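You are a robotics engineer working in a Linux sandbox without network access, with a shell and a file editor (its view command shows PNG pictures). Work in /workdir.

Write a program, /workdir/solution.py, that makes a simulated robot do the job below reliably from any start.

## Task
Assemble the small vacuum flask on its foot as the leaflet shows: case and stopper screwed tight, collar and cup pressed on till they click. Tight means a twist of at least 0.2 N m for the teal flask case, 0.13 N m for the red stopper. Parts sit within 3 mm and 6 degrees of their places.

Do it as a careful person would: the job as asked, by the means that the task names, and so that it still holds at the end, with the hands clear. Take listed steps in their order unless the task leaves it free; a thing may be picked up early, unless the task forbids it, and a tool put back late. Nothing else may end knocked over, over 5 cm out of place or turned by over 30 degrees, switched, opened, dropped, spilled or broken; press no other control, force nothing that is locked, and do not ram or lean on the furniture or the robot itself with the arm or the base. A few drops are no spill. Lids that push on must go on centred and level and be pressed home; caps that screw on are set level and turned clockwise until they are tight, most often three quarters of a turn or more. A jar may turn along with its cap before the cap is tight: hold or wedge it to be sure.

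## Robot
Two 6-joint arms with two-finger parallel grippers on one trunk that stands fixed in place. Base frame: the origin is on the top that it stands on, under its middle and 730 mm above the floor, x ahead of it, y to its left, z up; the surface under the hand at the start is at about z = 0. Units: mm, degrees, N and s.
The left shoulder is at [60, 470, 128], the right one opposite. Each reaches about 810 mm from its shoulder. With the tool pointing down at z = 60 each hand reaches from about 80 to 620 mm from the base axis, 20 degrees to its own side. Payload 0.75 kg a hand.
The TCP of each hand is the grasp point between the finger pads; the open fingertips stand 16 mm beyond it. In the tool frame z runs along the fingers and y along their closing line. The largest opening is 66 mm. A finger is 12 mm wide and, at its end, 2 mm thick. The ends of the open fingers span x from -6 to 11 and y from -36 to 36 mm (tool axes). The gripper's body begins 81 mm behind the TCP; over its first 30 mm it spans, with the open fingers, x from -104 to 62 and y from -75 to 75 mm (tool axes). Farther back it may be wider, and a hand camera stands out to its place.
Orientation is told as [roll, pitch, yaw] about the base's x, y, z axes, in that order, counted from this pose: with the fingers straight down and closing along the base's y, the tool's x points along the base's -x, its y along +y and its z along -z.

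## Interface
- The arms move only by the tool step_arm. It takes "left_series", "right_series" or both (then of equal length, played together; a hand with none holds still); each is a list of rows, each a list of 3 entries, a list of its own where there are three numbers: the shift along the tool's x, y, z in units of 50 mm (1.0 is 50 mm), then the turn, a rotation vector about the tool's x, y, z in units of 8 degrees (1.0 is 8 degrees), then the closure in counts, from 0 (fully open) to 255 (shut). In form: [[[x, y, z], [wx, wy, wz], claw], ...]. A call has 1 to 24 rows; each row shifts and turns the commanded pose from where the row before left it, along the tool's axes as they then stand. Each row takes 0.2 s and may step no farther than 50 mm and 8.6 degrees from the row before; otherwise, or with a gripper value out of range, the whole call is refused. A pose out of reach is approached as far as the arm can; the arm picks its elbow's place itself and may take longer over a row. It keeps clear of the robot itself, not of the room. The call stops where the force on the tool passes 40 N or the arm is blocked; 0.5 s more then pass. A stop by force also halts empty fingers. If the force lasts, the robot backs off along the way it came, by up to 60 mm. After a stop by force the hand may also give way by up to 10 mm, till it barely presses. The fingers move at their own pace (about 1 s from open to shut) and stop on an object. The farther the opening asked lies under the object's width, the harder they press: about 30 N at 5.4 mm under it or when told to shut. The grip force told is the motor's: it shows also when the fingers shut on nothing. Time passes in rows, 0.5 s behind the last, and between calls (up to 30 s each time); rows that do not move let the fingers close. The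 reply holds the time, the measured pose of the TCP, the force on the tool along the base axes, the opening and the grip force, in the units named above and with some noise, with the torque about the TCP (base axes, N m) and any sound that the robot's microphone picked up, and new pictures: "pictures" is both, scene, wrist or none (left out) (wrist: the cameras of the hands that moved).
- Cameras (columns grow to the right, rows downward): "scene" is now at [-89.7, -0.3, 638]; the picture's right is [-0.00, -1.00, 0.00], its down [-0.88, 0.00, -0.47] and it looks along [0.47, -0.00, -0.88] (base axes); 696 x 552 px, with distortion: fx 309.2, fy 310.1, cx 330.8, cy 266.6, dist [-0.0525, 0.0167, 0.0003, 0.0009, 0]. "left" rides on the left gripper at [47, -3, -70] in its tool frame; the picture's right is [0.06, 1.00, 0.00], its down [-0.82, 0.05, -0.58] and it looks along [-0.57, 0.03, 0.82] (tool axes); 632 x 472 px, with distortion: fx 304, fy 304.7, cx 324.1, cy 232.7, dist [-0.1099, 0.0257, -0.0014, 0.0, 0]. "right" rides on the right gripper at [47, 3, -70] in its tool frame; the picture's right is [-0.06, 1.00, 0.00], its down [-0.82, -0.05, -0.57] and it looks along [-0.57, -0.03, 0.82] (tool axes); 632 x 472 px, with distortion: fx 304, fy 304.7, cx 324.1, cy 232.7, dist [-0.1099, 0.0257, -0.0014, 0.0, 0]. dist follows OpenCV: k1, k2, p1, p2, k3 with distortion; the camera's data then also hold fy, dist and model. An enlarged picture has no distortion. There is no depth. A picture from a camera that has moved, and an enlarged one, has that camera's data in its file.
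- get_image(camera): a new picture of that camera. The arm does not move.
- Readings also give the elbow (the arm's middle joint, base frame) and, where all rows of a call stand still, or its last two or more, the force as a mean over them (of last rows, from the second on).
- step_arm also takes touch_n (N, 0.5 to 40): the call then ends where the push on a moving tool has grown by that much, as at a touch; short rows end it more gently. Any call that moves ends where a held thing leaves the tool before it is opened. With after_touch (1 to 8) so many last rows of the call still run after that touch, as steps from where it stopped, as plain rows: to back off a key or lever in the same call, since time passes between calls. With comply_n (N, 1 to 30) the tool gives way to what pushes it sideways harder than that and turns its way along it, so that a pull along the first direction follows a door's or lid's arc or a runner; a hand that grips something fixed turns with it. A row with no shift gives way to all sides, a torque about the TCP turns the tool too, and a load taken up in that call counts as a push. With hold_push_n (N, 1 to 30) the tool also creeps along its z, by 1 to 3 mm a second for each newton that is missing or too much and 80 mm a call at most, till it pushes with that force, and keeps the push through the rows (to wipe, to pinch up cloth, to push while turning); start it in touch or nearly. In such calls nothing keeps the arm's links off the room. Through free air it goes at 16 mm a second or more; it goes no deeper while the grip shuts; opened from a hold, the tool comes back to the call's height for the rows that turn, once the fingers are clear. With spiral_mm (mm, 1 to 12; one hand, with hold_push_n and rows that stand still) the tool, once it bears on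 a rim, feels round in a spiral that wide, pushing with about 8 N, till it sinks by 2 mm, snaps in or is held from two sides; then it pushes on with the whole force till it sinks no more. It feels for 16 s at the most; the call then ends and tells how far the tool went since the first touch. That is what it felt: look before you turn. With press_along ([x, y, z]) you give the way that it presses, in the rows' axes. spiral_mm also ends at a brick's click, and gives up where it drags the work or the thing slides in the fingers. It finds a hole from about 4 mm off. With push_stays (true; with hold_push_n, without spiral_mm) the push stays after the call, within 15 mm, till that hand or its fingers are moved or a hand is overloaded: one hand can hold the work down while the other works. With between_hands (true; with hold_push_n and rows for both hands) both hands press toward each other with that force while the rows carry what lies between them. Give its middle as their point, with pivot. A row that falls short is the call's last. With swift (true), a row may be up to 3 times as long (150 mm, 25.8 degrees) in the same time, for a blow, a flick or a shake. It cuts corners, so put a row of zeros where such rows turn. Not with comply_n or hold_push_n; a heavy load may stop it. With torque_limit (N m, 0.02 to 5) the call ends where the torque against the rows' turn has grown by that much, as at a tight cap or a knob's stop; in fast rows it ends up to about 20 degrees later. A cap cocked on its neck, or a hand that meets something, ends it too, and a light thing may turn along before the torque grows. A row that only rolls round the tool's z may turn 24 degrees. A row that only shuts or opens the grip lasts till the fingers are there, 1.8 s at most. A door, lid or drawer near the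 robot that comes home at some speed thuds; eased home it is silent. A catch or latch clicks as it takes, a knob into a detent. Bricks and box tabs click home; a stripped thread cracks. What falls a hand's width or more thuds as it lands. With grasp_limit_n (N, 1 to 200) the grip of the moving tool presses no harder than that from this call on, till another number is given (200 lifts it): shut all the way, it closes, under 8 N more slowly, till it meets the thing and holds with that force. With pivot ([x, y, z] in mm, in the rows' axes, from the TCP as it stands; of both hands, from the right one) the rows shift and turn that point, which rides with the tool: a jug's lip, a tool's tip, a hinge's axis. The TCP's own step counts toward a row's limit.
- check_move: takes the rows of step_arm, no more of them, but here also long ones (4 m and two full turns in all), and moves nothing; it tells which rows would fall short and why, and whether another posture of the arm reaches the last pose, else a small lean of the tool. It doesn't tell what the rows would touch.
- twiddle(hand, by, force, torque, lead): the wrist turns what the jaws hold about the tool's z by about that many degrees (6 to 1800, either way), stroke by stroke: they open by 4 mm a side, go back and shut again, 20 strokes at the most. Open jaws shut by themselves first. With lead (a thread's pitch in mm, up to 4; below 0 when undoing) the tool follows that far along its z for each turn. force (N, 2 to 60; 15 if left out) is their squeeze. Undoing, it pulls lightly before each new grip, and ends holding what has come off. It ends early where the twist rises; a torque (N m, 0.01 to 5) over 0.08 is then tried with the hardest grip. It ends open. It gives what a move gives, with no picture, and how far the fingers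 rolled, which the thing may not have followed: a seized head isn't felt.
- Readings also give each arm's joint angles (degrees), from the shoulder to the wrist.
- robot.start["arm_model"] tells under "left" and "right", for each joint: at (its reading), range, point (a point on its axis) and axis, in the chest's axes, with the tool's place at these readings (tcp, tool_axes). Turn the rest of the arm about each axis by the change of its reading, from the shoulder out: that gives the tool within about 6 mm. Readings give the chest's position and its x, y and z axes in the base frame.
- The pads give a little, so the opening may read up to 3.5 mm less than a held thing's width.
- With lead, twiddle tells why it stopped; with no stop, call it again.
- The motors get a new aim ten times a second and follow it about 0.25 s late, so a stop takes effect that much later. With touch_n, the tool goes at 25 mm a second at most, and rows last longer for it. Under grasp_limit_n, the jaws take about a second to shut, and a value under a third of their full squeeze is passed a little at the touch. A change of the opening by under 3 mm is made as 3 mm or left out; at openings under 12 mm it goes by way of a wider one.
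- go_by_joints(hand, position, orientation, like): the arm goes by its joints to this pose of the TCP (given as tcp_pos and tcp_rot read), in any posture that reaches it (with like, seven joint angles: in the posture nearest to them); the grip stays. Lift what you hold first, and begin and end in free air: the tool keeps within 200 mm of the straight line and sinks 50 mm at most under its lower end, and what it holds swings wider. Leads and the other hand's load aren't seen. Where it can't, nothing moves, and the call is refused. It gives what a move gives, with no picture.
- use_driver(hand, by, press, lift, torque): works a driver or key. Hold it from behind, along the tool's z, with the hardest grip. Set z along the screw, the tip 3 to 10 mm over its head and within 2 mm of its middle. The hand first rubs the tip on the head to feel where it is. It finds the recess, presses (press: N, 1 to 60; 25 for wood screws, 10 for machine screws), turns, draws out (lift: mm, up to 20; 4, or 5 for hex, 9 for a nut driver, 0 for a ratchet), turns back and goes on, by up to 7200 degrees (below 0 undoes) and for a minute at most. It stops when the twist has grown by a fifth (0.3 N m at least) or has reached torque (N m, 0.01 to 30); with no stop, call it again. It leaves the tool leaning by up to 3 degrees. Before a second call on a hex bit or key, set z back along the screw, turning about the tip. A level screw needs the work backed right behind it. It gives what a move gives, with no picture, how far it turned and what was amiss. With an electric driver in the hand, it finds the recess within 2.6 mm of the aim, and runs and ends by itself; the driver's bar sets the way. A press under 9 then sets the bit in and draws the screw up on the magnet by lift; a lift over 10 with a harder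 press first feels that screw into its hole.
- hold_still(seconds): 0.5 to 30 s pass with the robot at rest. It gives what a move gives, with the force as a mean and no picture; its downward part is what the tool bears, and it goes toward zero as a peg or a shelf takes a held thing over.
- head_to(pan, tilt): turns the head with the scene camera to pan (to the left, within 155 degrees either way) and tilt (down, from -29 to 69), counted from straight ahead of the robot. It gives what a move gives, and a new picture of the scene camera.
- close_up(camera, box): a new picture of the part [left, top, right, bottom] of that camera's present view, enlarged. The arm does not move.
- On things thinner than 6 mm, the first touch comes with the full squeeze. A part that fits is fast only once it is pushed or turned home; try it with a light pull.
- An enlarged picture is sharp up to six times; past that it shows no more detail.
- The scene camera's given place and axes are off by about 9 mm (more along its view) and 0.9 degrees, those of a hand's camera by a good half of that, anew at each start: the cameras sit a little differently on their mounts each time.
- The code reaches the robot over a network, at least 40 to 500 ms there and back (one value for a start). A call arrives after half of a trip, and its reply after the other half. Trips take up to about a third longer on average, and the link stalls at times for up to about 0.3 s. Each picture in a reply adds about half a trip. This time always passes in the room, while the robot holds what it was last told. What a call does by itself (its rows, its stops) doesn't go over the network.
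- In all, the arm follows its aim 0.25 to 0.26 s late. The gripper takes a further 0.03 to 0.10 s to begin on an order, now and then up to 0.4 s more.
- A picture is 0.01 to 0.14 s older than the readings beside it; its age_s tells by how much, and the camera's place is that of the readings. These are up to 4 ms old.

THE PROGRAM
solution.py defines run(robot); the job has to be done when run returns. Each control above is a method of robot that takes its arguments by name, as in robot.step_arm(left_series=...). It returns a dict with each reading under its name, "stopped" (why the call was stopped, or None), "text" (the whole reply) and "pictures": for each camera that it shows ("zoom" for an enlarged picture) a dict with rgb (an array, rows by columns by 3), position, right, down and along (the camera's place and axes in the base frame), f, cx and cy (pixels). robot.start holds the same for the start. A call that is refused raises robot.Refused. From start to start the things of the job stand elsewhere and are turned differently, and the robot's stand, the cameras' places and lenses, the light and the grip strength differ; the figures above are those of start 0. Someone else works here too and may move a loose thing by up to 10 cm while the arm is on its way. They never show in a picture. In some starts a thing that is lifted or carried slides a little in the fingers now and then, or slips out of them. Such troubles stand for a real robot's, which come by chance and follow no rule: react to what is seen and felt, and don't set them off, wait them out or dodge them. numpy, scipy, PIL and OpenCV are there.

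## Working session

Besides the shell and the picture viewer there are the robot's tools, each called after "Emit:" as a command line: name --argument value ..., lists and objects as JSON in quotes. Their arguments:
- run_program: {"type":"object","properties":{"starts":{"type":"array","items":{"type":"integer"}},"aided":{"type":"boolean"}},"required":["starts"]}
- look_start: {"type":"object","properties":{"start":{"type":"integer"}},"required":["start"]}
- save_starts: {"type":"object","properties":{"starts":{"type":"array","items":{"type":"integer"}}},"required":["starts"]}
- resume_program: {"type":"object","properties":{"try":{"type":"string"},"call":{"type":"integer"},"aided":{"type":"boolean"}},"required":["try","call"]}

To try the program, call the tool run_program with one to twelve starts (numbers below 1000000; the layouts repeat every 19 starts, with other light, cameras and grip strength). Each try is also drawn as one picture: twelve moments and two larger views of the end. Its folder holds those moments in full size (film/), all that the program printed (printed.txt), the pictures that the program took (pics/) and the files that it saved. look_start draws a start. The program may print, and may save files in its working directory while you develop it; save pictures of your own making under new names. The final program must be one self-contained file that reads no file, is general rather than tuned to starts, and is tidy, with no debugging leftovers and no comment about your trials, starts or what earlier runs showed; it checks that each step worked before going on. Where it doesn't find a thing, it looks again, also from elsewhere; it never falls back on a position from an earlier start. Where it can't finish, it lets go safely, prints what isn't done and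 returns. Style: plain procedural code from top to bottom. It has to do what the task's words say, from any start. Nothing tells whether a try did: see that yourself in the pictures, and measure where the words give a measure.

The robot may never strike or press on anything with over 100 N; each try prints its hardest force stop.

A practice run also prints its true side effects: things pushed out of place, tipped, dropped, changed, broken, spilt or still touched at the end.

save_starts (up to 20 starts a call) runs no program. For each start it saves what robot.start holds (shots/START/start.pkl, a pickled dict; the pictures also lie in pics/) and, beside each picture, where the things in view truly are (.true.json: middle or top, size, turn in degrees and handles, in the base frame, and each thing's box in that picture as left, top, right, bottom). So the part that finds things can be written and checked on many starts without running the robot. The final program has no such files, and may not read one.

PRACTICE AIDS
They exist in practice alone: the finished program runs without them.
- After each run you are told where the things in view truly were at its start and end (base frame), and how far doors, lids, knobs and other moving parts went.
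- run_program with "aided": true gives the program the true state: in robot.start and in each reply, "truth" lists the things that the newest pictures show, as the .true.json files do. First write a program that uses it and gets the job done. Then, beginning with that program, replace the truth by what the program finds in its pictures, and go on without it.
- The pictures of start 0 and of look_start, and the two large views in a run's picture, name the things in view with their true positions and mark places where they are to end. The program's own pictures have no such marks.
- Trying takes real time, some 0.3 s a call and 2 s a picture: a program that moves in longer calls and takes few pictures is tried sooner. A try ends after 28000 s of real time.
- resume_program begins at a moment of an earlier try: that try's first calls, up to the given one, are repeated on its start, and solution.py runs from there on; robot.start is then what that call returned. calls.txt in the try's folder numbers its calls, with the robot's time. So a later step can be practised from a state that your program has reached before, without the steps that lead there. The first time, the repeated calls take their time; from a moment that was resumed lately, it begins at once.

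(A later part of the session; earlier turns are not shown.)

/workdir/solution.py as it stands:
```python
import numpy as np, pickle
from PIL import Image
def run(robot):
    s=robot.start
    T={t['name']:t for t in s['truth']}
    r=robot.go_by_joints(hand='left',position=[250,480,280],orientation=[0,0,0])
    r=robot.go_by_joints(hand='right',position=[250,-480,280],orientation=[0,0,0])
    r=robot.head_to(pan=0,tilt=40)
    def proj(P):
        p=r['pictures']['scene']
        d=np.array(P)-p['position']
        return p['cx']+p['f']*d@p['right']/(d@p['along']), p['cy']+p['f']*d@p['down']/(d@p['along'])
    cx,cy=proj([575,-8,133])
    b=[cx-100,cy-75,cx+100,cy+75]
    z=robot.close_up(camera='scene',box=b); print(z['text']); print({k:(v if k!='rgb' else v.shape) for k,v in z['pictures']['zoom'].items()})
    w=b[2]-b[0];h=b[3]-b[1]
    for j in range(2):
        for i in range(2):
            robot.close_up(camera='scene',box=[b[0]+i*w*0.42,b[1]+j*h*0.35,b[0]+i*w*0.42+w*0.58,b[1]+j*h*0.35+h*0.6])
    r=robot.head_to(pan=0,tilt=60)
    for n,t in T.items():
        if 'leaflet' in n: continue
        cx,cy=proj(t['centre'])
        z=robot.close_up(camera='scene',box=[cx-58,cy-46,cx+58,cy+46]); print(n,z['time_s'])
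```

Emit:
run_program --starts '[0]' --aided true

```text
start 0: the program crashed; ended at 10 s after 10 calls; force stops 0; side effects: none; picture: runs/003_start0/film.png
truly, at the start (base frame, mm): black liner cushion middle [226.0, 178.0, 10.0], turned -175.0 degrees; silvered glass liner middle [260.0, 303.0, 24.0], turned 67.0 degrees; orange shoulder ring middle [93.0, 129.0, 7.0], turned -72.0 degrees; white mouth seal middle [108.0, 38.0, 6.0], turned -49.0 degrees; teal flask case middle [379.0, -123.0, 24.0], turned -6.0 degrees; cream pouring collar middle [251.0, -195.0, 11.0], turned -10.0 degrees; red stopper middle [420.0, 24.0, 15.0], turned -72.0 degrees; cream cup middle [272.0, -320.0, 29.0], turned -162.0 degrees; flask foot middle [250.0, 30.0, 16.0], turned -90.0 degrees; flask leaflet middle [575.0, -8.0, 133.0], turned -89.0 degrees
truly, at the end (base frame, mm): black liner cushion middle [226.0, 178.0, 10.0], turned -175.0 degrees; silvered glass liner middle [260.0, 303.0, 24.0], turned 67.0 degrees; orange shoulder ring middle [93.0, 129.0, 7.0], turned -72.0 degrees; white mouth seal middle [108.0, 38.0, 6.0], turned -49.0 degrees; teal flask case middle [379.0, -123.0, 24.0], turned -6.0 degrees; cream pouring collar middle [251.0, -195.0, 11.0], turned -10.0 degrees; red stopper middle [420.0, 24.0, 15.0], turned -72.0 degrees; cream cup middle [272.0, -320.0, 29.0], turned -162.0 degrees; burnt flower die middle [220.0, 640.0, 16.0], turned -90.0 degrees; silver foil guide middle [260.0, 820.0, 40.0], turned -90.0 degrees; new flower die middle [260.0, 820.0, 32.0], turned -90.0 degrees; black die frame middle [260.0, 820.0, 29.0], turned -90.0 degrees
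3.45 times; it has an f, cx and cy of its own
{'position': array([-6.53e+01,  2.00e-01,  6.70e+02]), 'right': array([ 0.0017, -1.    ,  0.    ]), 'down': array([-0.6433, -0.0011, -0.7656]), 'along': array([ 0.7656,  0.0013, -0.6433]), 'f': 1067.0, 'cx': 336.2, 'cy': 275.7, 'age_s': 0.028, 'rgb': (549, 696, 3)}
Traceback (most recent call last):
  File "solution.py", line 24, in run
    z=robot.close_up(camera='scene',box=[cx-58,cy-46,cx+58,cy+46]); print(n,z['time_s'])
                                                                            ~^^^^^^^^^^
KeyError: 'time_s'
```

```bash
cd /workdir; ls runs/003_start0/pics; cat runs/003_start0/printed.txt; cat runs/003_start0/pics/004*.json
```

```text
000_left.json
000_left.png
000_right.json
000_right.png
000_scene.json
000_scene.png
003_scene.json
003_scene.png
004_zoom.json
004_zoom.png
005_zoom.json
005_zoom.png
006_zoom.json
006_zoom.png
007_zoom.json
007_zoom.png
008_zoom.json
008_zoom.png
009_scene.json
009_scene.png
010_zoom.json
010_zoom.png
3.45 times; it has an f, cx and cy of its own
{'position': array([-6.53e+01,  2.00e-01,  6.70e+02]), 'right': array([ 0.0017, -1.    ,  0.    ]), 'down': array([-0.6433, -0.0011, -0.7656]), 'along': array([ 0.7656,  0.0013, -0.6433]), 'f': 1067.0, 'cx': 336.2, 'cy': 275.7, 'age_s': 0.028, 'rgb': (549, 696, 3)}
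Traceback (most recent call last):
  File "solution.py", line 24, in run
    z=robot.close_up(camera='scene',box=[cx-58,cy-46,cx+58,cy+46]); print(n,z['time_s'])
                                                                            ~^^^^^^^^^^
KeyError: 'time_s'
{"position": [-65.3, 0.2, 670.0], "right": [0.0017, -1.0, 0.0], "down": [-0.6433, -0.0011, -0.7656], "along": [0.7656, 0.0013, -0.6433], "f": 1067.0, "cx": 336.2, "cy": 275.7, "age_s": 0.028}
```

View /workdir/runs/003_start0/pics/004_zoom.png

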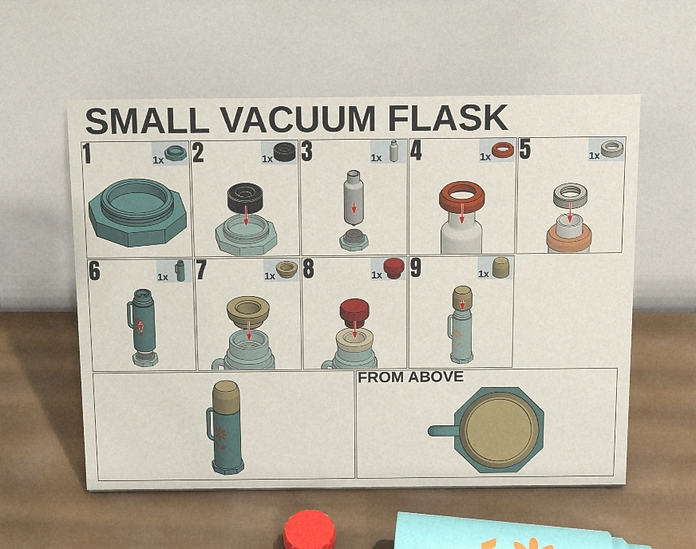

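```bash
cd /workdir; cat > mont.py <<'EOF'
import sys
from PIL import Image, ImageDraw
def mont(files,out,cols=3,scale=1.0,label=True):
    ims=[Image.open(f).convert('RGB') if isinstance(f,str) else f for f in files]
    w=int(max(i.width for i in ims)*scale);h=int(max(i.height for i in ims)*scale)
    W=Image.new('RGB',(w*min(cols,len(ims)),h*((len(ims)+cols-1)//cols)))
    for k,im in enumerate(ims):
        im=im.resize((int(im.width*scale),int(im.height*scale)),Image.LANCZOS)
        if label and isinstance(files[k],str): ImageDraw.Draw(im).text((3,3),files[k].split('/')[-1],fill=(255,0,255))
        W.paste(im,((k%cols)*w,(k//cols)*h))
    W.save(out)
if __name__=='__main__':
    mont(sys.argv[4:],sys.argv[1],int(sys.argv[2]),float(sys.argv[3]))
EOF
python3 mont.py /tmp/a.png 2 1 runs/003_start0/pics/00[5-8]_zoom.png
```

```text
(no output)
```

View /tmp/a.png

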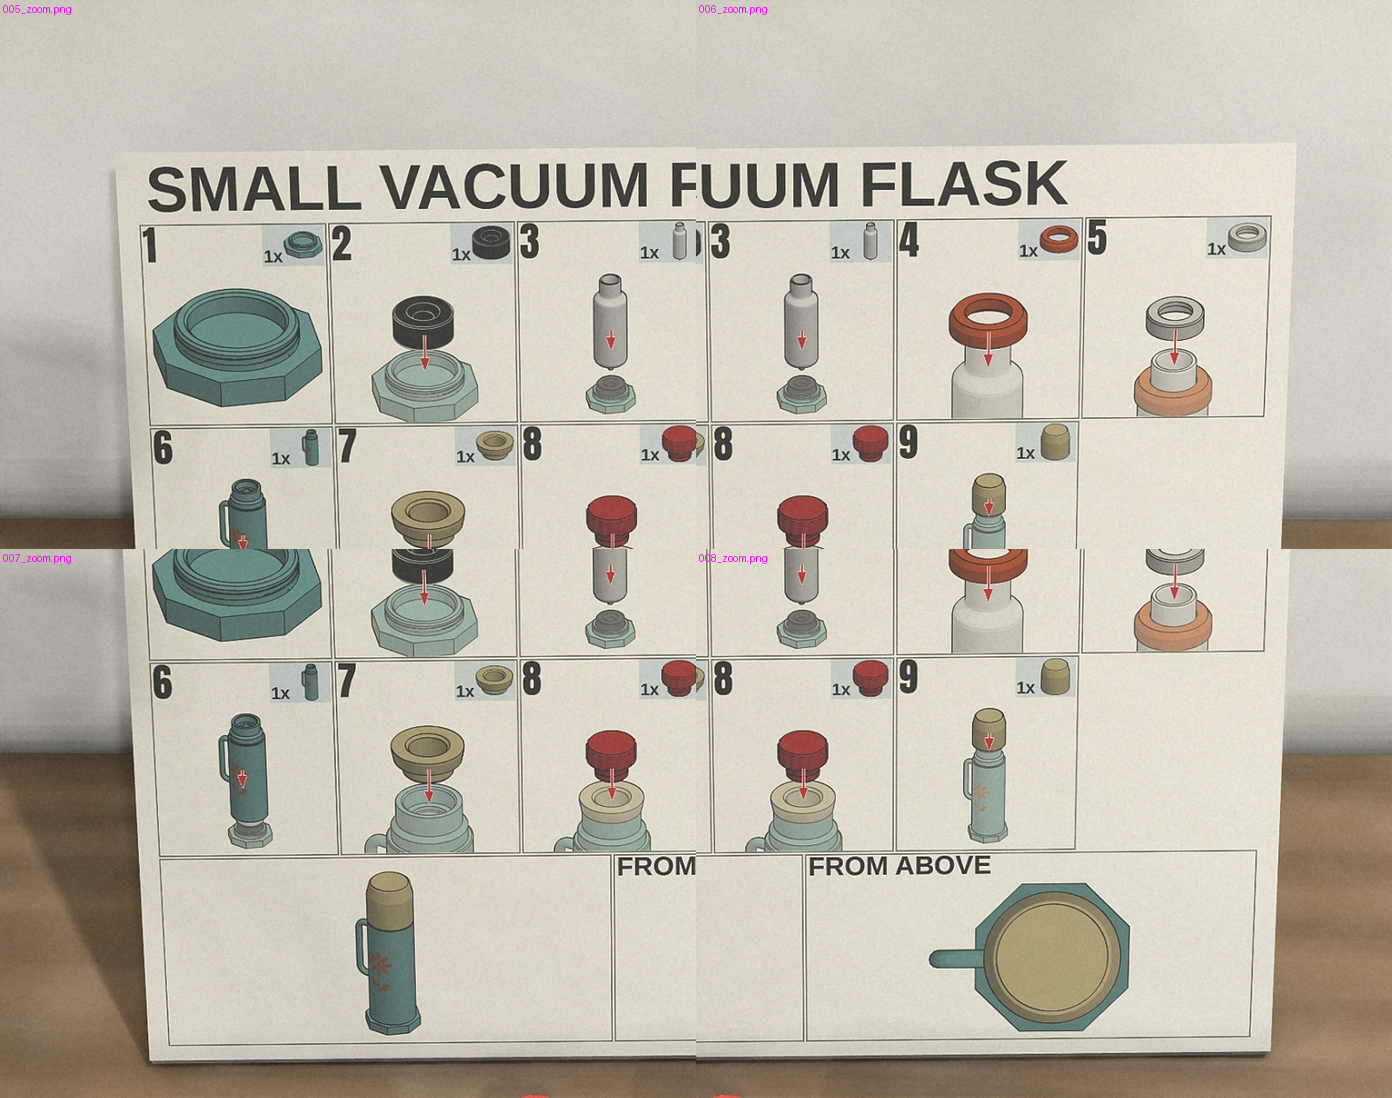

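```bash
cd /workdir; mkdir -p dev; cat > dev/base0.py <<'EOF'
import numpy as np, pickle, cv2
from scipy.spatial.transform import Rotation as Rot
np.set_printoptions(precision=2,suppress=True,linewidth=160)
R0=np.diag([-1.,1,-1])
def rpy2R(a): return Rot.from_euler('xyz',a,degrees=True).as_matrix()@R0
def R2rpy(R): return Rot.from_matrix(R@R0).as_euler('xyz',degrees=True)
def pose(r,h): return np.array(r[h+'_tcp_pos']),rpy2R(r[h+'_tcp_rot'])
def rows_to(p0,R0_,p1,R1,claw,step=25,astep=6,n=None):
    w=Rot.from_matrix(R0_.T@R1).as_rotvec(degrees=True)
    n=n or int(max(1,np.ceil(np.linalg.norm(p1-p0)/step),np.ceil(np.linalg.norm(w)/astep)))
    rows=[];R=R0_
    for i in range(n):
        rows.append([list(R.T@(p1-p0)/n/50),list(w/n/8),claw]);R=R@Rot.from_rotvec(w/n,degrees=True).as_matrix()
    return rows
def show(tag,r,h):
    print(tag,r['time_s'],r[h+'_tcp_pos'],r[h+'_tcp_rot'],'F',r[h+'_ft_force'],'T',r[h+'_torque'],'op',r[h+'_opening'],r[h+'_grip_force'],'q',r[h+'_joint angles'],r['stopped'])
def look_pose(target,dist,az,el):
    # camera looks at target from azimuth az (direction of view), elevation el below horizontal; camera on robot side
    R=Rot.from_euler('z',az,degrees=True).as_matrix()@Rot.from_euler('y',-(55-el),degrees=True).as_matrix()@R0
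    al=R@np.array([-0.57,0,0.82]);c=np.array(target)-al*dist
    return c-R@np.array([47,0,-70]),R
def proj(p,P):
    d=np.array(P)-p['position']
    return p['cx']+p['f']*d@p['right']/(d@p['along']), p['cy']+p['f']*d@p['down']/(d@p['along'])
EOF
cat dev/base0.py > solution.py; cat >> solution.py <<'EOF'
def run(robot):
    s=robot.start
    T={t['name'].split()[-1]:np.array(t['centre']) for t in s['truth']}
    T['stand']=T['foot']+[70,130,5]
    r=robot.go_by_joints(hand='right',position=[250,-480,280],orientation=[0,0,0])
    h='left'
    r=robot.go_by_joints(hand=h,position=[300,250,150],orientation=[0,0,0]);show('go',r,h)
    for i in range(3):
        r=robot.step_arm(left_series=[[[0,0,0],[0,0,0],0]]);show('zero',r,h)
    for d in [(0,0,1),(0,0,1),(0,0,1),(0,0,1),(0,0,-1),(0,0,-1),(0,0,-1),(0,0,-1),(0,0,-1),(0,0,-1),(1,0,0),(1,0,0),(1,0,0),(1,0,0),(-1,0,0),(-1,0,0),(-1,0,0),(-1,0,0),(0,1,0),(0,1,0),(0,1,0),(0,1,0),(0,-1,0),(0,-1,0),(0,-1,0),(0,-1,0)]:
        r=robot.step_arm(left_series=[[list(np.array(d)*2/50),[0,0,0],0]]);show(str(d),r,h)
    print(r['text'])
    for h,names in (('left',['cushion','ring','seal','foot','stand','liner']),('right',['collar','stopper','cup','case'])):
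        for n in names:
            sh=np.array([60,470 if h=='left' else -470])
            d=T[n][:2]-sh;az=np.degrees(np.arctan2(d[1],d[0]))
            for el,dist in ((85,170),(35,200)):
                p,R=look_pose(T[n],dist,az,el)
                try:
                    r=robot.go_by_joints(hand=h,position=list(p),orientation=list(R2rpy(R)));show(n,r,h)
                except robot.Refused as e:
                    print(n,'refused',e);continue
                k=160 if n in('liner','case') else 90 if n in ('foot','stand','cup') else 70
                z=robot.close_up(camera=h,box=[324-k,233-k*.75,324+k,233+k*.75])
        r=robot.go_by_joints(hand=h,position=[250,480 if h=='left' else -480,280],orientation=[0,0,0])
EOF
```

```text
(no output)
```

Emit:
run_program --starts '[0]' --aided true

```text
start 0: the program ran to its end; ended at 77 s after 68 calls; force stops 0; side effects: none; picture: runs/004_start0/film.png
truly, at the start (base frame, mm): black liner cushion middle [226.0, 178.0, 10.0], turned -175.0 degrees; silvered glass liner middle [260.0, 303.0, 24.0], turned 67.0 degrees; orange shoulder ring middle [93.0, 129.0, 7.0], turned -72.0 degrees; white mouth seal middle [108.0, 38.0, 6.0], turned -49.0 degrees; teal flask case middle [379.0, -123.0, 24.0], turned -6.0 degrees; cream pouring collar middle [251.0, -195.0, 11.0], turned -10.0 degrees; red stopper middle [420.0, 24.0, 15.0], turned -72.0 degrees; cream cup middle [272.0, -320.0, 29.0], turned -162.0 degrees; flask foot middle [250.0, 30.0, 16.0], turned -90.0 degrees; flask leaflet middle [575.0, -8.0, 133.0], turned -89.0 degrees
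truly, at the end (base frame, mm): black liner cushion middle [226.0, 178.0, 10.0], turned -175.0 degrees; silvered glass liner middle [260.0, 303.0, 24.0], turned 67.0 degrees; orange shoulder ring middle [93.0, 129.0, 7.0], turned -72.0 degrees; white mouth seal middle [108.0, 38.0, 6.0], turned -49.0 degrees; teal flask case middle [331.0, -306.0, 24.0], turned -9.0 degrees; cream pouring collar middle [251.0, -195.0, 11.0], turned -10.0 degrees; red stopper middle [420.0, 24.0, 15.0], turned -72.0 degrees; cream cup middle [257.0, -338.0, 29.0], turned 174.0 degrees; burnt flower die middle [220.0, 640.0, 16.0], turned -90.0 degrees; silver foil guide middle [260.0, 820.0, 40.0], turned -90.0 degrees; new flower die middle [260.0, 820.0, 32.0], turned -90.0 degrees; black die frame middle [260.0, 820.0, 29.0], turned -90.0 degrees
8] T [-0.08, -0.08, 0.02] op 66.0 0.1 q [60.1, 18.9, 0.0, 96.4, 0.1, 94.9, 0.1] None
cushion 35.7 [178.7, 261.7, 71.5] [0.1, -18.6, -60.4] F [0.3, -2.7, 0.8] T [0.07, 0.04, 0.03] op 66.0 0.1 q [60.5, -25.5, 0.0, 148.5, -0.2, 38.5, 0.2] None
ring refused it found no way there; nothing moved
ring refused it found no way there; nothing moved
seal refused it found no way there; nothing moved
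seal refused it found no way there; nothing moved
foot 40.3 [247.5, 40.3, 93.8] [0.0, 30.8, -66.5] F [-2.8, 7.2, -1.0] T [-0.09, -0.07, -0.01] op 66.0 0.1 q [66.4, 51.3, 0.0, 39.5, 0.0, 120.1, -0.1] None
foot 43.2 [211.3, 118.2, 70.2] [0.0, -17.9, -66.6] F [1.1, -2.7, -0.1] T [0.06, 0.04, 0.01] op 66.0 0.0 q [66.8, 2.2, 0.0, 121.2, -0.1, 38.7, 0.2] None
stand 45.9 [311.8, 167.5, 100.7] [0.0, 30.6, -50.3] F [-3.0, 3.2, -1.2] T [-0.07, -0.08, -0.02] op 66.0 0.0 q [50.3, 31.2, 0.0, 74.5, -0.1, 105.0, -0.1] None
stand 48.6 [258.1, 233.6, 79.3] [0.1, -18.4, -50.4] F [2.0, -3.2, -0.1] T [0.05, 0.05, 0.0] op 66.0 0.1 q [50.0, -12.2, 0.0, 135.5, 0.1, 38.3, -0.5] None
liner 51.0 [250.1, 309.7, 105.6] [0.0, 30.4, -40.1] F [-2.3, 1.6, -0.6] T [-0.06, -0.05, 0.0] op 66.0 0.1 q [40.1, 5.2, 0.0, 113.4, 0.0, 91.8, 0.0] None
liner 53.4 [186.8, 364.4, 88.1] [-0.1, -19.2, -40.1] F [0.3, -1.4, 2.3] T [0.06, 0.06, 0.02] op 66.0 0.0 q [39.3, -48.5, 0.0, 156.8, 0.5, 52.5, -1.0] None
collar 57.9 [244.8, -206.0, 93.9] [0.2, 31.0, 55.4] F [-1.6, -2.1, 0.0] T [-0.06, 0.04, 0.02] op 66.0 0.1 q [55.0, 18.9, 0.0, 96.2, 0.0, 95.9, -0.4] None
collar 60.4 [195.4, -274.4, 72.1] [0.2, -18.6, 55.2] F [0.5, 2.6, 0.8] T [-0.06, 0.0, -0.01] op 66.0 0.0 q [55.1, -25.9, 0.0, 148.7, 0.3, 38.7, -0.4] None
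stopper refused it found no way there; nothing moved
stopper 63.1 [359.6, -55.3, 73.5] [0.0, -19.1, 54.2] F [-2.1, -3.5, 0.0] T [0.04, -0.04, -0.04] op 66.0 0.0 q [54.1, 22.8, 0.0, 90.7, 0.0, 47.5, -0.1] None
cup 65.4 [266.0, -323.9, 106.2] [-0.1, 31.0, 35.5] F [1.9, 0.9, -0.2] T [0.04, -0.06, -0.02] op 66.0 0.1 q [35.5, 6.2, 0.0, 112.1, -0.1, 92.7, -0.1] None
cup 67.8 [193.7, -375.9, 93.3] [-0.1, -19.1, 35.4] F [2.5, 0.2, 0.6] T [0.01, 0.08, 0.0] op 66.0 0.0 q [35.1, -49.4, 0.0, 156.2, 0.0, 54.1, -0.4] None
case 71.4 [372.9, -131.5, 102.8] [-0.2, 30.6, 47.2] F [-4.3, -4.2, -0.9] T [0.05, -0.06, -0.01] op 66.0 0.0 q [47.3, 48.1, 0.0, 43.8, -0.1, 118.8, 0.0] None
case 74.3 [314.3, -194.4, 78.0] [-0.1, -18.0, 47.2] F [1.9, 2.4, 0.0] T [-0.02, 0.07, -0.02] op 66.0 0.0 q [47.4, 0.0, 0.0, 122.3, -0.2, 39.8, 0.3] None
```

```bash
cd /workdir; head -32 runs/004_start0/printed.txt | cut -c1-200; python3 mont.py /tmp/a.png 3 0.95 $(ls runs/004_start0/pics/*zoom.png | head -9);  python3 mont.py /tmp/b.png 3 0.95 $(ls runs/004_start0/pics/*zoom.png | tail -n +10)
```

```text
go 3.6 [301.7, 251.0, 142.0] [1.2, 1.4, -0.1] F [3.1, -1.3, 0.3] T [0.06, 0.04, 0.01] op 66.0 0.0 q [42.2, -2.5, 0.0, 109.7, 0.0, 74.7, 42.0] None
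zero 4.6 [300.8, 250.6, 141.5] [1.2, 1.4, -0.1] F [2.6, -1.9, 0.7] T [0.09, 0.04, -0.02] op 66.0 0.0 q [42.3, -2.6, 0.0, 109.9, 0.0, 74.6, 42.1] None
zero 5.5 [300.6, 250.7, 141.4] [1.2, 1.4, -0.1] F [2.6, -2.4, 0.6] T [0.07, 0.05, 0.01] op 66.0 0.0 q [42.3, -2.6, 0.0, 109.9, 0.0, 74.5, 42.1] None
zero 6.5 [300.4, 250.7, 141.3] [1.2, 1.4, -0.1] F [1.7, -0.9, -0.1] T [0.06, 0.04, 0.02] op 66.0 0.0 q [42.3, -2.6, 0.0, 110.0, 0.0, 74.5, 42.1] None
(0, 0, 1) 7.5 [300.9, 250.6, 140.7] [1.1, 1.2, -0.1] F [2.3, -2.0, 1.0] T [0.1, 0.06, -0.03] op 66.0 0.0 q [42.3, -2.6, 0.0, 110.1, 0.0, 74.2, 42.1] None
(0, 0, 1) 8.4 [301.2, 250.3, 140.0] [1.0, 1.1, -0.1] F [1.4, -1.4, 0.7] T [0.07, 0.08, -0.02] op 66.0 0.1 q [42.3, -2.7, 0.0, 110.3, 0.0, 73.9, 42.1] None
(0, 0, 1) 9.4 [301.0, 250.3, 138.5] [0.9, 1.0, -0.2] F [2.6, -1.8, 1.6] T [0.08, 0.06, -0.01] op 66.0 0.1 q [42.3, -2.7, 0.0, 110.6, 0.1, 73.5, 42.1] None
(0, 0, 1) 10.4 [301.0, 250.1, 137.3] [0.8, 0.9, -0.2] F [1.7, -1.3, -0.2] T [0.06, 0.04, 0.0] op 66.0 0.0 q [42.3, -2.7, 0.0, 110.9, 0.1, 73.0, 42.1] None
(0, 0, -1) 11.3 [300.7, 250.3, 136.9] [0.8, 0.9, -0.2] F [1.8, -0.2, -0.1] T [-0.02, -0.01, -0.01] op 66.0 0.0 q [42.3, -2.7, 0.0, 111.0, 0.1, 73.0, 42.1] None
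(0, 0, -1) 12.3 [300.2, 251.0, 136.9] [1.0, 1.1, -0.2] F [1.1, 0.3, -1.1] T [0.01, -0.07, -0.04] op 66.0 0.1 q [42.3, -2.7, 0.0, 111.0, 0.1, 73.3, 42.1] None
(0, 0, -1) 13.3 [299.2, 251.8, 136.9] [1.2, 1.4, -0.1] F [-0.1, 0.0, -0.9] T [-0.08, -0.08, 0.02] op 66.0 0.1 q [42.3, -2.7, 0.0, 110.9, 0.1, 73.7, 42.1] None
(0, 0, -1) 14.2 [298.4, 252.3, 138.0] [1.4, 1.6, -0.1] F [-0.4, 0.3, -1.5] T [-0.09, -0.08, -0.02] op 66.0 0.0 q [42.3, -2.7, 0.0, 110.8, 0.1, 74.1, 42.1] None
(0, 0, -1) 15.2 [298.4, 252.3, 138.9] [1.5, 1.7, -0.1] F [-0.8, 0.7, -2.5] T [-0.09, -0.07, -0.02] op 66.0 0.0 q [42.3, -2.7, 0.0, 110.6, 0.1, 74.4, 42.1] None
(0, 0, -1) 16.2 [298.8, 252.0, 140.6] [1.4, 1.6, -0.2] F [-1.2, 0.6, -2.3] T [-0.05, -0.1, -0.03] op 66.0 0.1 q [42.3, -2.8, 0.0, 110.3, 0.1, 74.7, 42.1] None
(1, 0, 0) 17.1 [298.9, 251.8, 142.2] [1.3, 1.5, -0.1] F [1.3, -1.0, -0.3] T [-0.03, -0.05, -0.02] op 66.0 0.1 q [42.4, -2.9, 0.0, 110.2, 0.1, 74.8, 42.2] None
(1, 0, 0) 18.1 [298.6, 251.1, 143.0] [1.2, 1.4, -0.1] F [1.6, -0.5, -0.9] T [-0.02, -0.03, -0.04] op 66.0 0.0 q [42.5, -3.1, 0.0, 110.2, 0.1, 74.8, 42.3] None
(1, 0, 0) 19.1 [296.6, 250.2, 145.1] [1.0, 1.2, -0.1] F [3.2, -2.7, 1.3] T [0.01, 0.0, -0.02] op 66.0 0.1 q [42.9, -3.5, 0.0, 110.2, 0.1, 74.8, 42.7] None
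(1, 0, 0) 20.1 [294.8, 249.9, 145.6] [1.0, 1.1, -0.1] F [3.3, -1.6, 0.4] T [-0.03, -0.03, -0.01] op 66.0 0.1 q [43.1, -3.8, 0.0, 110.4, 0.1, 74.8, 42.9] None
(-1, 0, 0) 21.0 [294.3, 249.9, 145.1] [1.0, 1.2, -0.1] F [1.9, -0.2, -1.0] T [-0.04, -0.07, -0.01] op 66.0 0.1 q [43.1, -3.8, 0.0, 110.6, 0.1, 74.8, 43.0] None
(-1, 0, 0) 22.0 [294.7, 250.4, 145.2] [1.0, 1.2, -0.1] F [0.0, -0.7, 0.0] T [-0.03, -0.07, 0.04] op 66.0 0.2 q [43.0, -3.8, 0.0, 110.6, 0.1, 74.8, 42.8] None
(-1, 0, 0) 23.0 [295.7, 251.6, 145.5] [1.0, 1.1, -0.1] F [-0.2, 0.7, -0.8] T [-0.05, -0.1, 0.01] op 66.0 0.1 q [42.8, -3.8, 0.0, 110.5, 0.1, 74.9, 42.6] None
(-1, 0, 0) 23.9 [297.3, 251.5, 146.9] [0.8, 1.0, -0.2] F [-1.8, 1.9, -1.2] T [-0.06, -0.07, 0.02] op 66.0 0.1 q [42.6, -3.8, 0.0, 110.3, 0.1, 74.9, 42.4] None
(0, 1, 0) 24.9 [298.8, 252.8, 147.2] [0.8, 0.9, -0.1] F [-0.2, 0.2, -0.6] T [-0.06, -0.05, 0.0] op 66.0 0.0 q [42.3, -3.8, 0.0, 110.2, 0.1, 74.9, 42.0] None
(0, 1, 0) 25.9 [300.0, 253.9, 147.1] [0.8, 0.9, -0.1] F [1.0, -0.8, -0.2] T [-0.04, -0.04, 0.0] op 66.0 0.1 q [42.0, -3.9, 0.0, 110.2, 0.1, 74.9, 41.8] None
(0, 1, 0) 26.9 [300.3, 254.7, 147.4] [0.8, 0.9, -0.1] F [0.1, -1.4, -0.1] T [-0.03, -0.08, 0.01] op 66.0 0.1 q [41.8, -3.9, 0.0, 110.2, 0.1, 74.9, 41.6] None
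(0, 1, 0) 27.8 [301.2, 256.5, 146.5] [0.9, 1.0, -0.1] F [2.1, -2.5, -0.1] T [-0.08, 0.01, -0.02] op 66.0 0.1 q [41.5, -3.9, 0.0, 110.4, 0.1, 74.9, 41.3] None
(0, -1, 0) 28.8 [301.1, 256.7, 146.5] [0.9, 1.1, -0.1] F [0.1, 0.0, -0.3] T [-0.02, -0.1, 0.01] op 66.0 0.0 q [41.5, -3.9, 0.0, 110.4, 0.1, 74.9, 41.3] None
(0, -1, 0) 29.8 [300.3, 256.0, 146.5] [0.9, 1.1, -0.1] F [-1.1, 0.2, -0.7] T [-0.04, -0.04, -0.02] op 66.0 0.2 q [41.7, -3.9, 0.0, 110.4, 0.1, 74.9, 41.5] None
(0, -1, 0) 30.7 [299.3, 254.4, 146.9] [0.8, 1.0, -0.1] F [-0.6, 0.7, -1.0] T [-0.05, -0.06, 0.01] op 66.0 0.1 q [42.0, -3.9, 0.0, 110.3, 0.1, 74.9, 41.8] None
(0, -1, 0) 31.7 [298.7, 253.3, 147.0] [0.8, 1.0, -0.1] F [-1.3, 1.6, -0.6] T [-0.04, -0.05, 0.01] op 66.0 0.0 q [42.2, -3.9, 0.0, 110.3, 0.1, 75.0, 42.0] None
time_s: 31.7
left_tcp_pos: [298.7, 253.3, 147.0]
```

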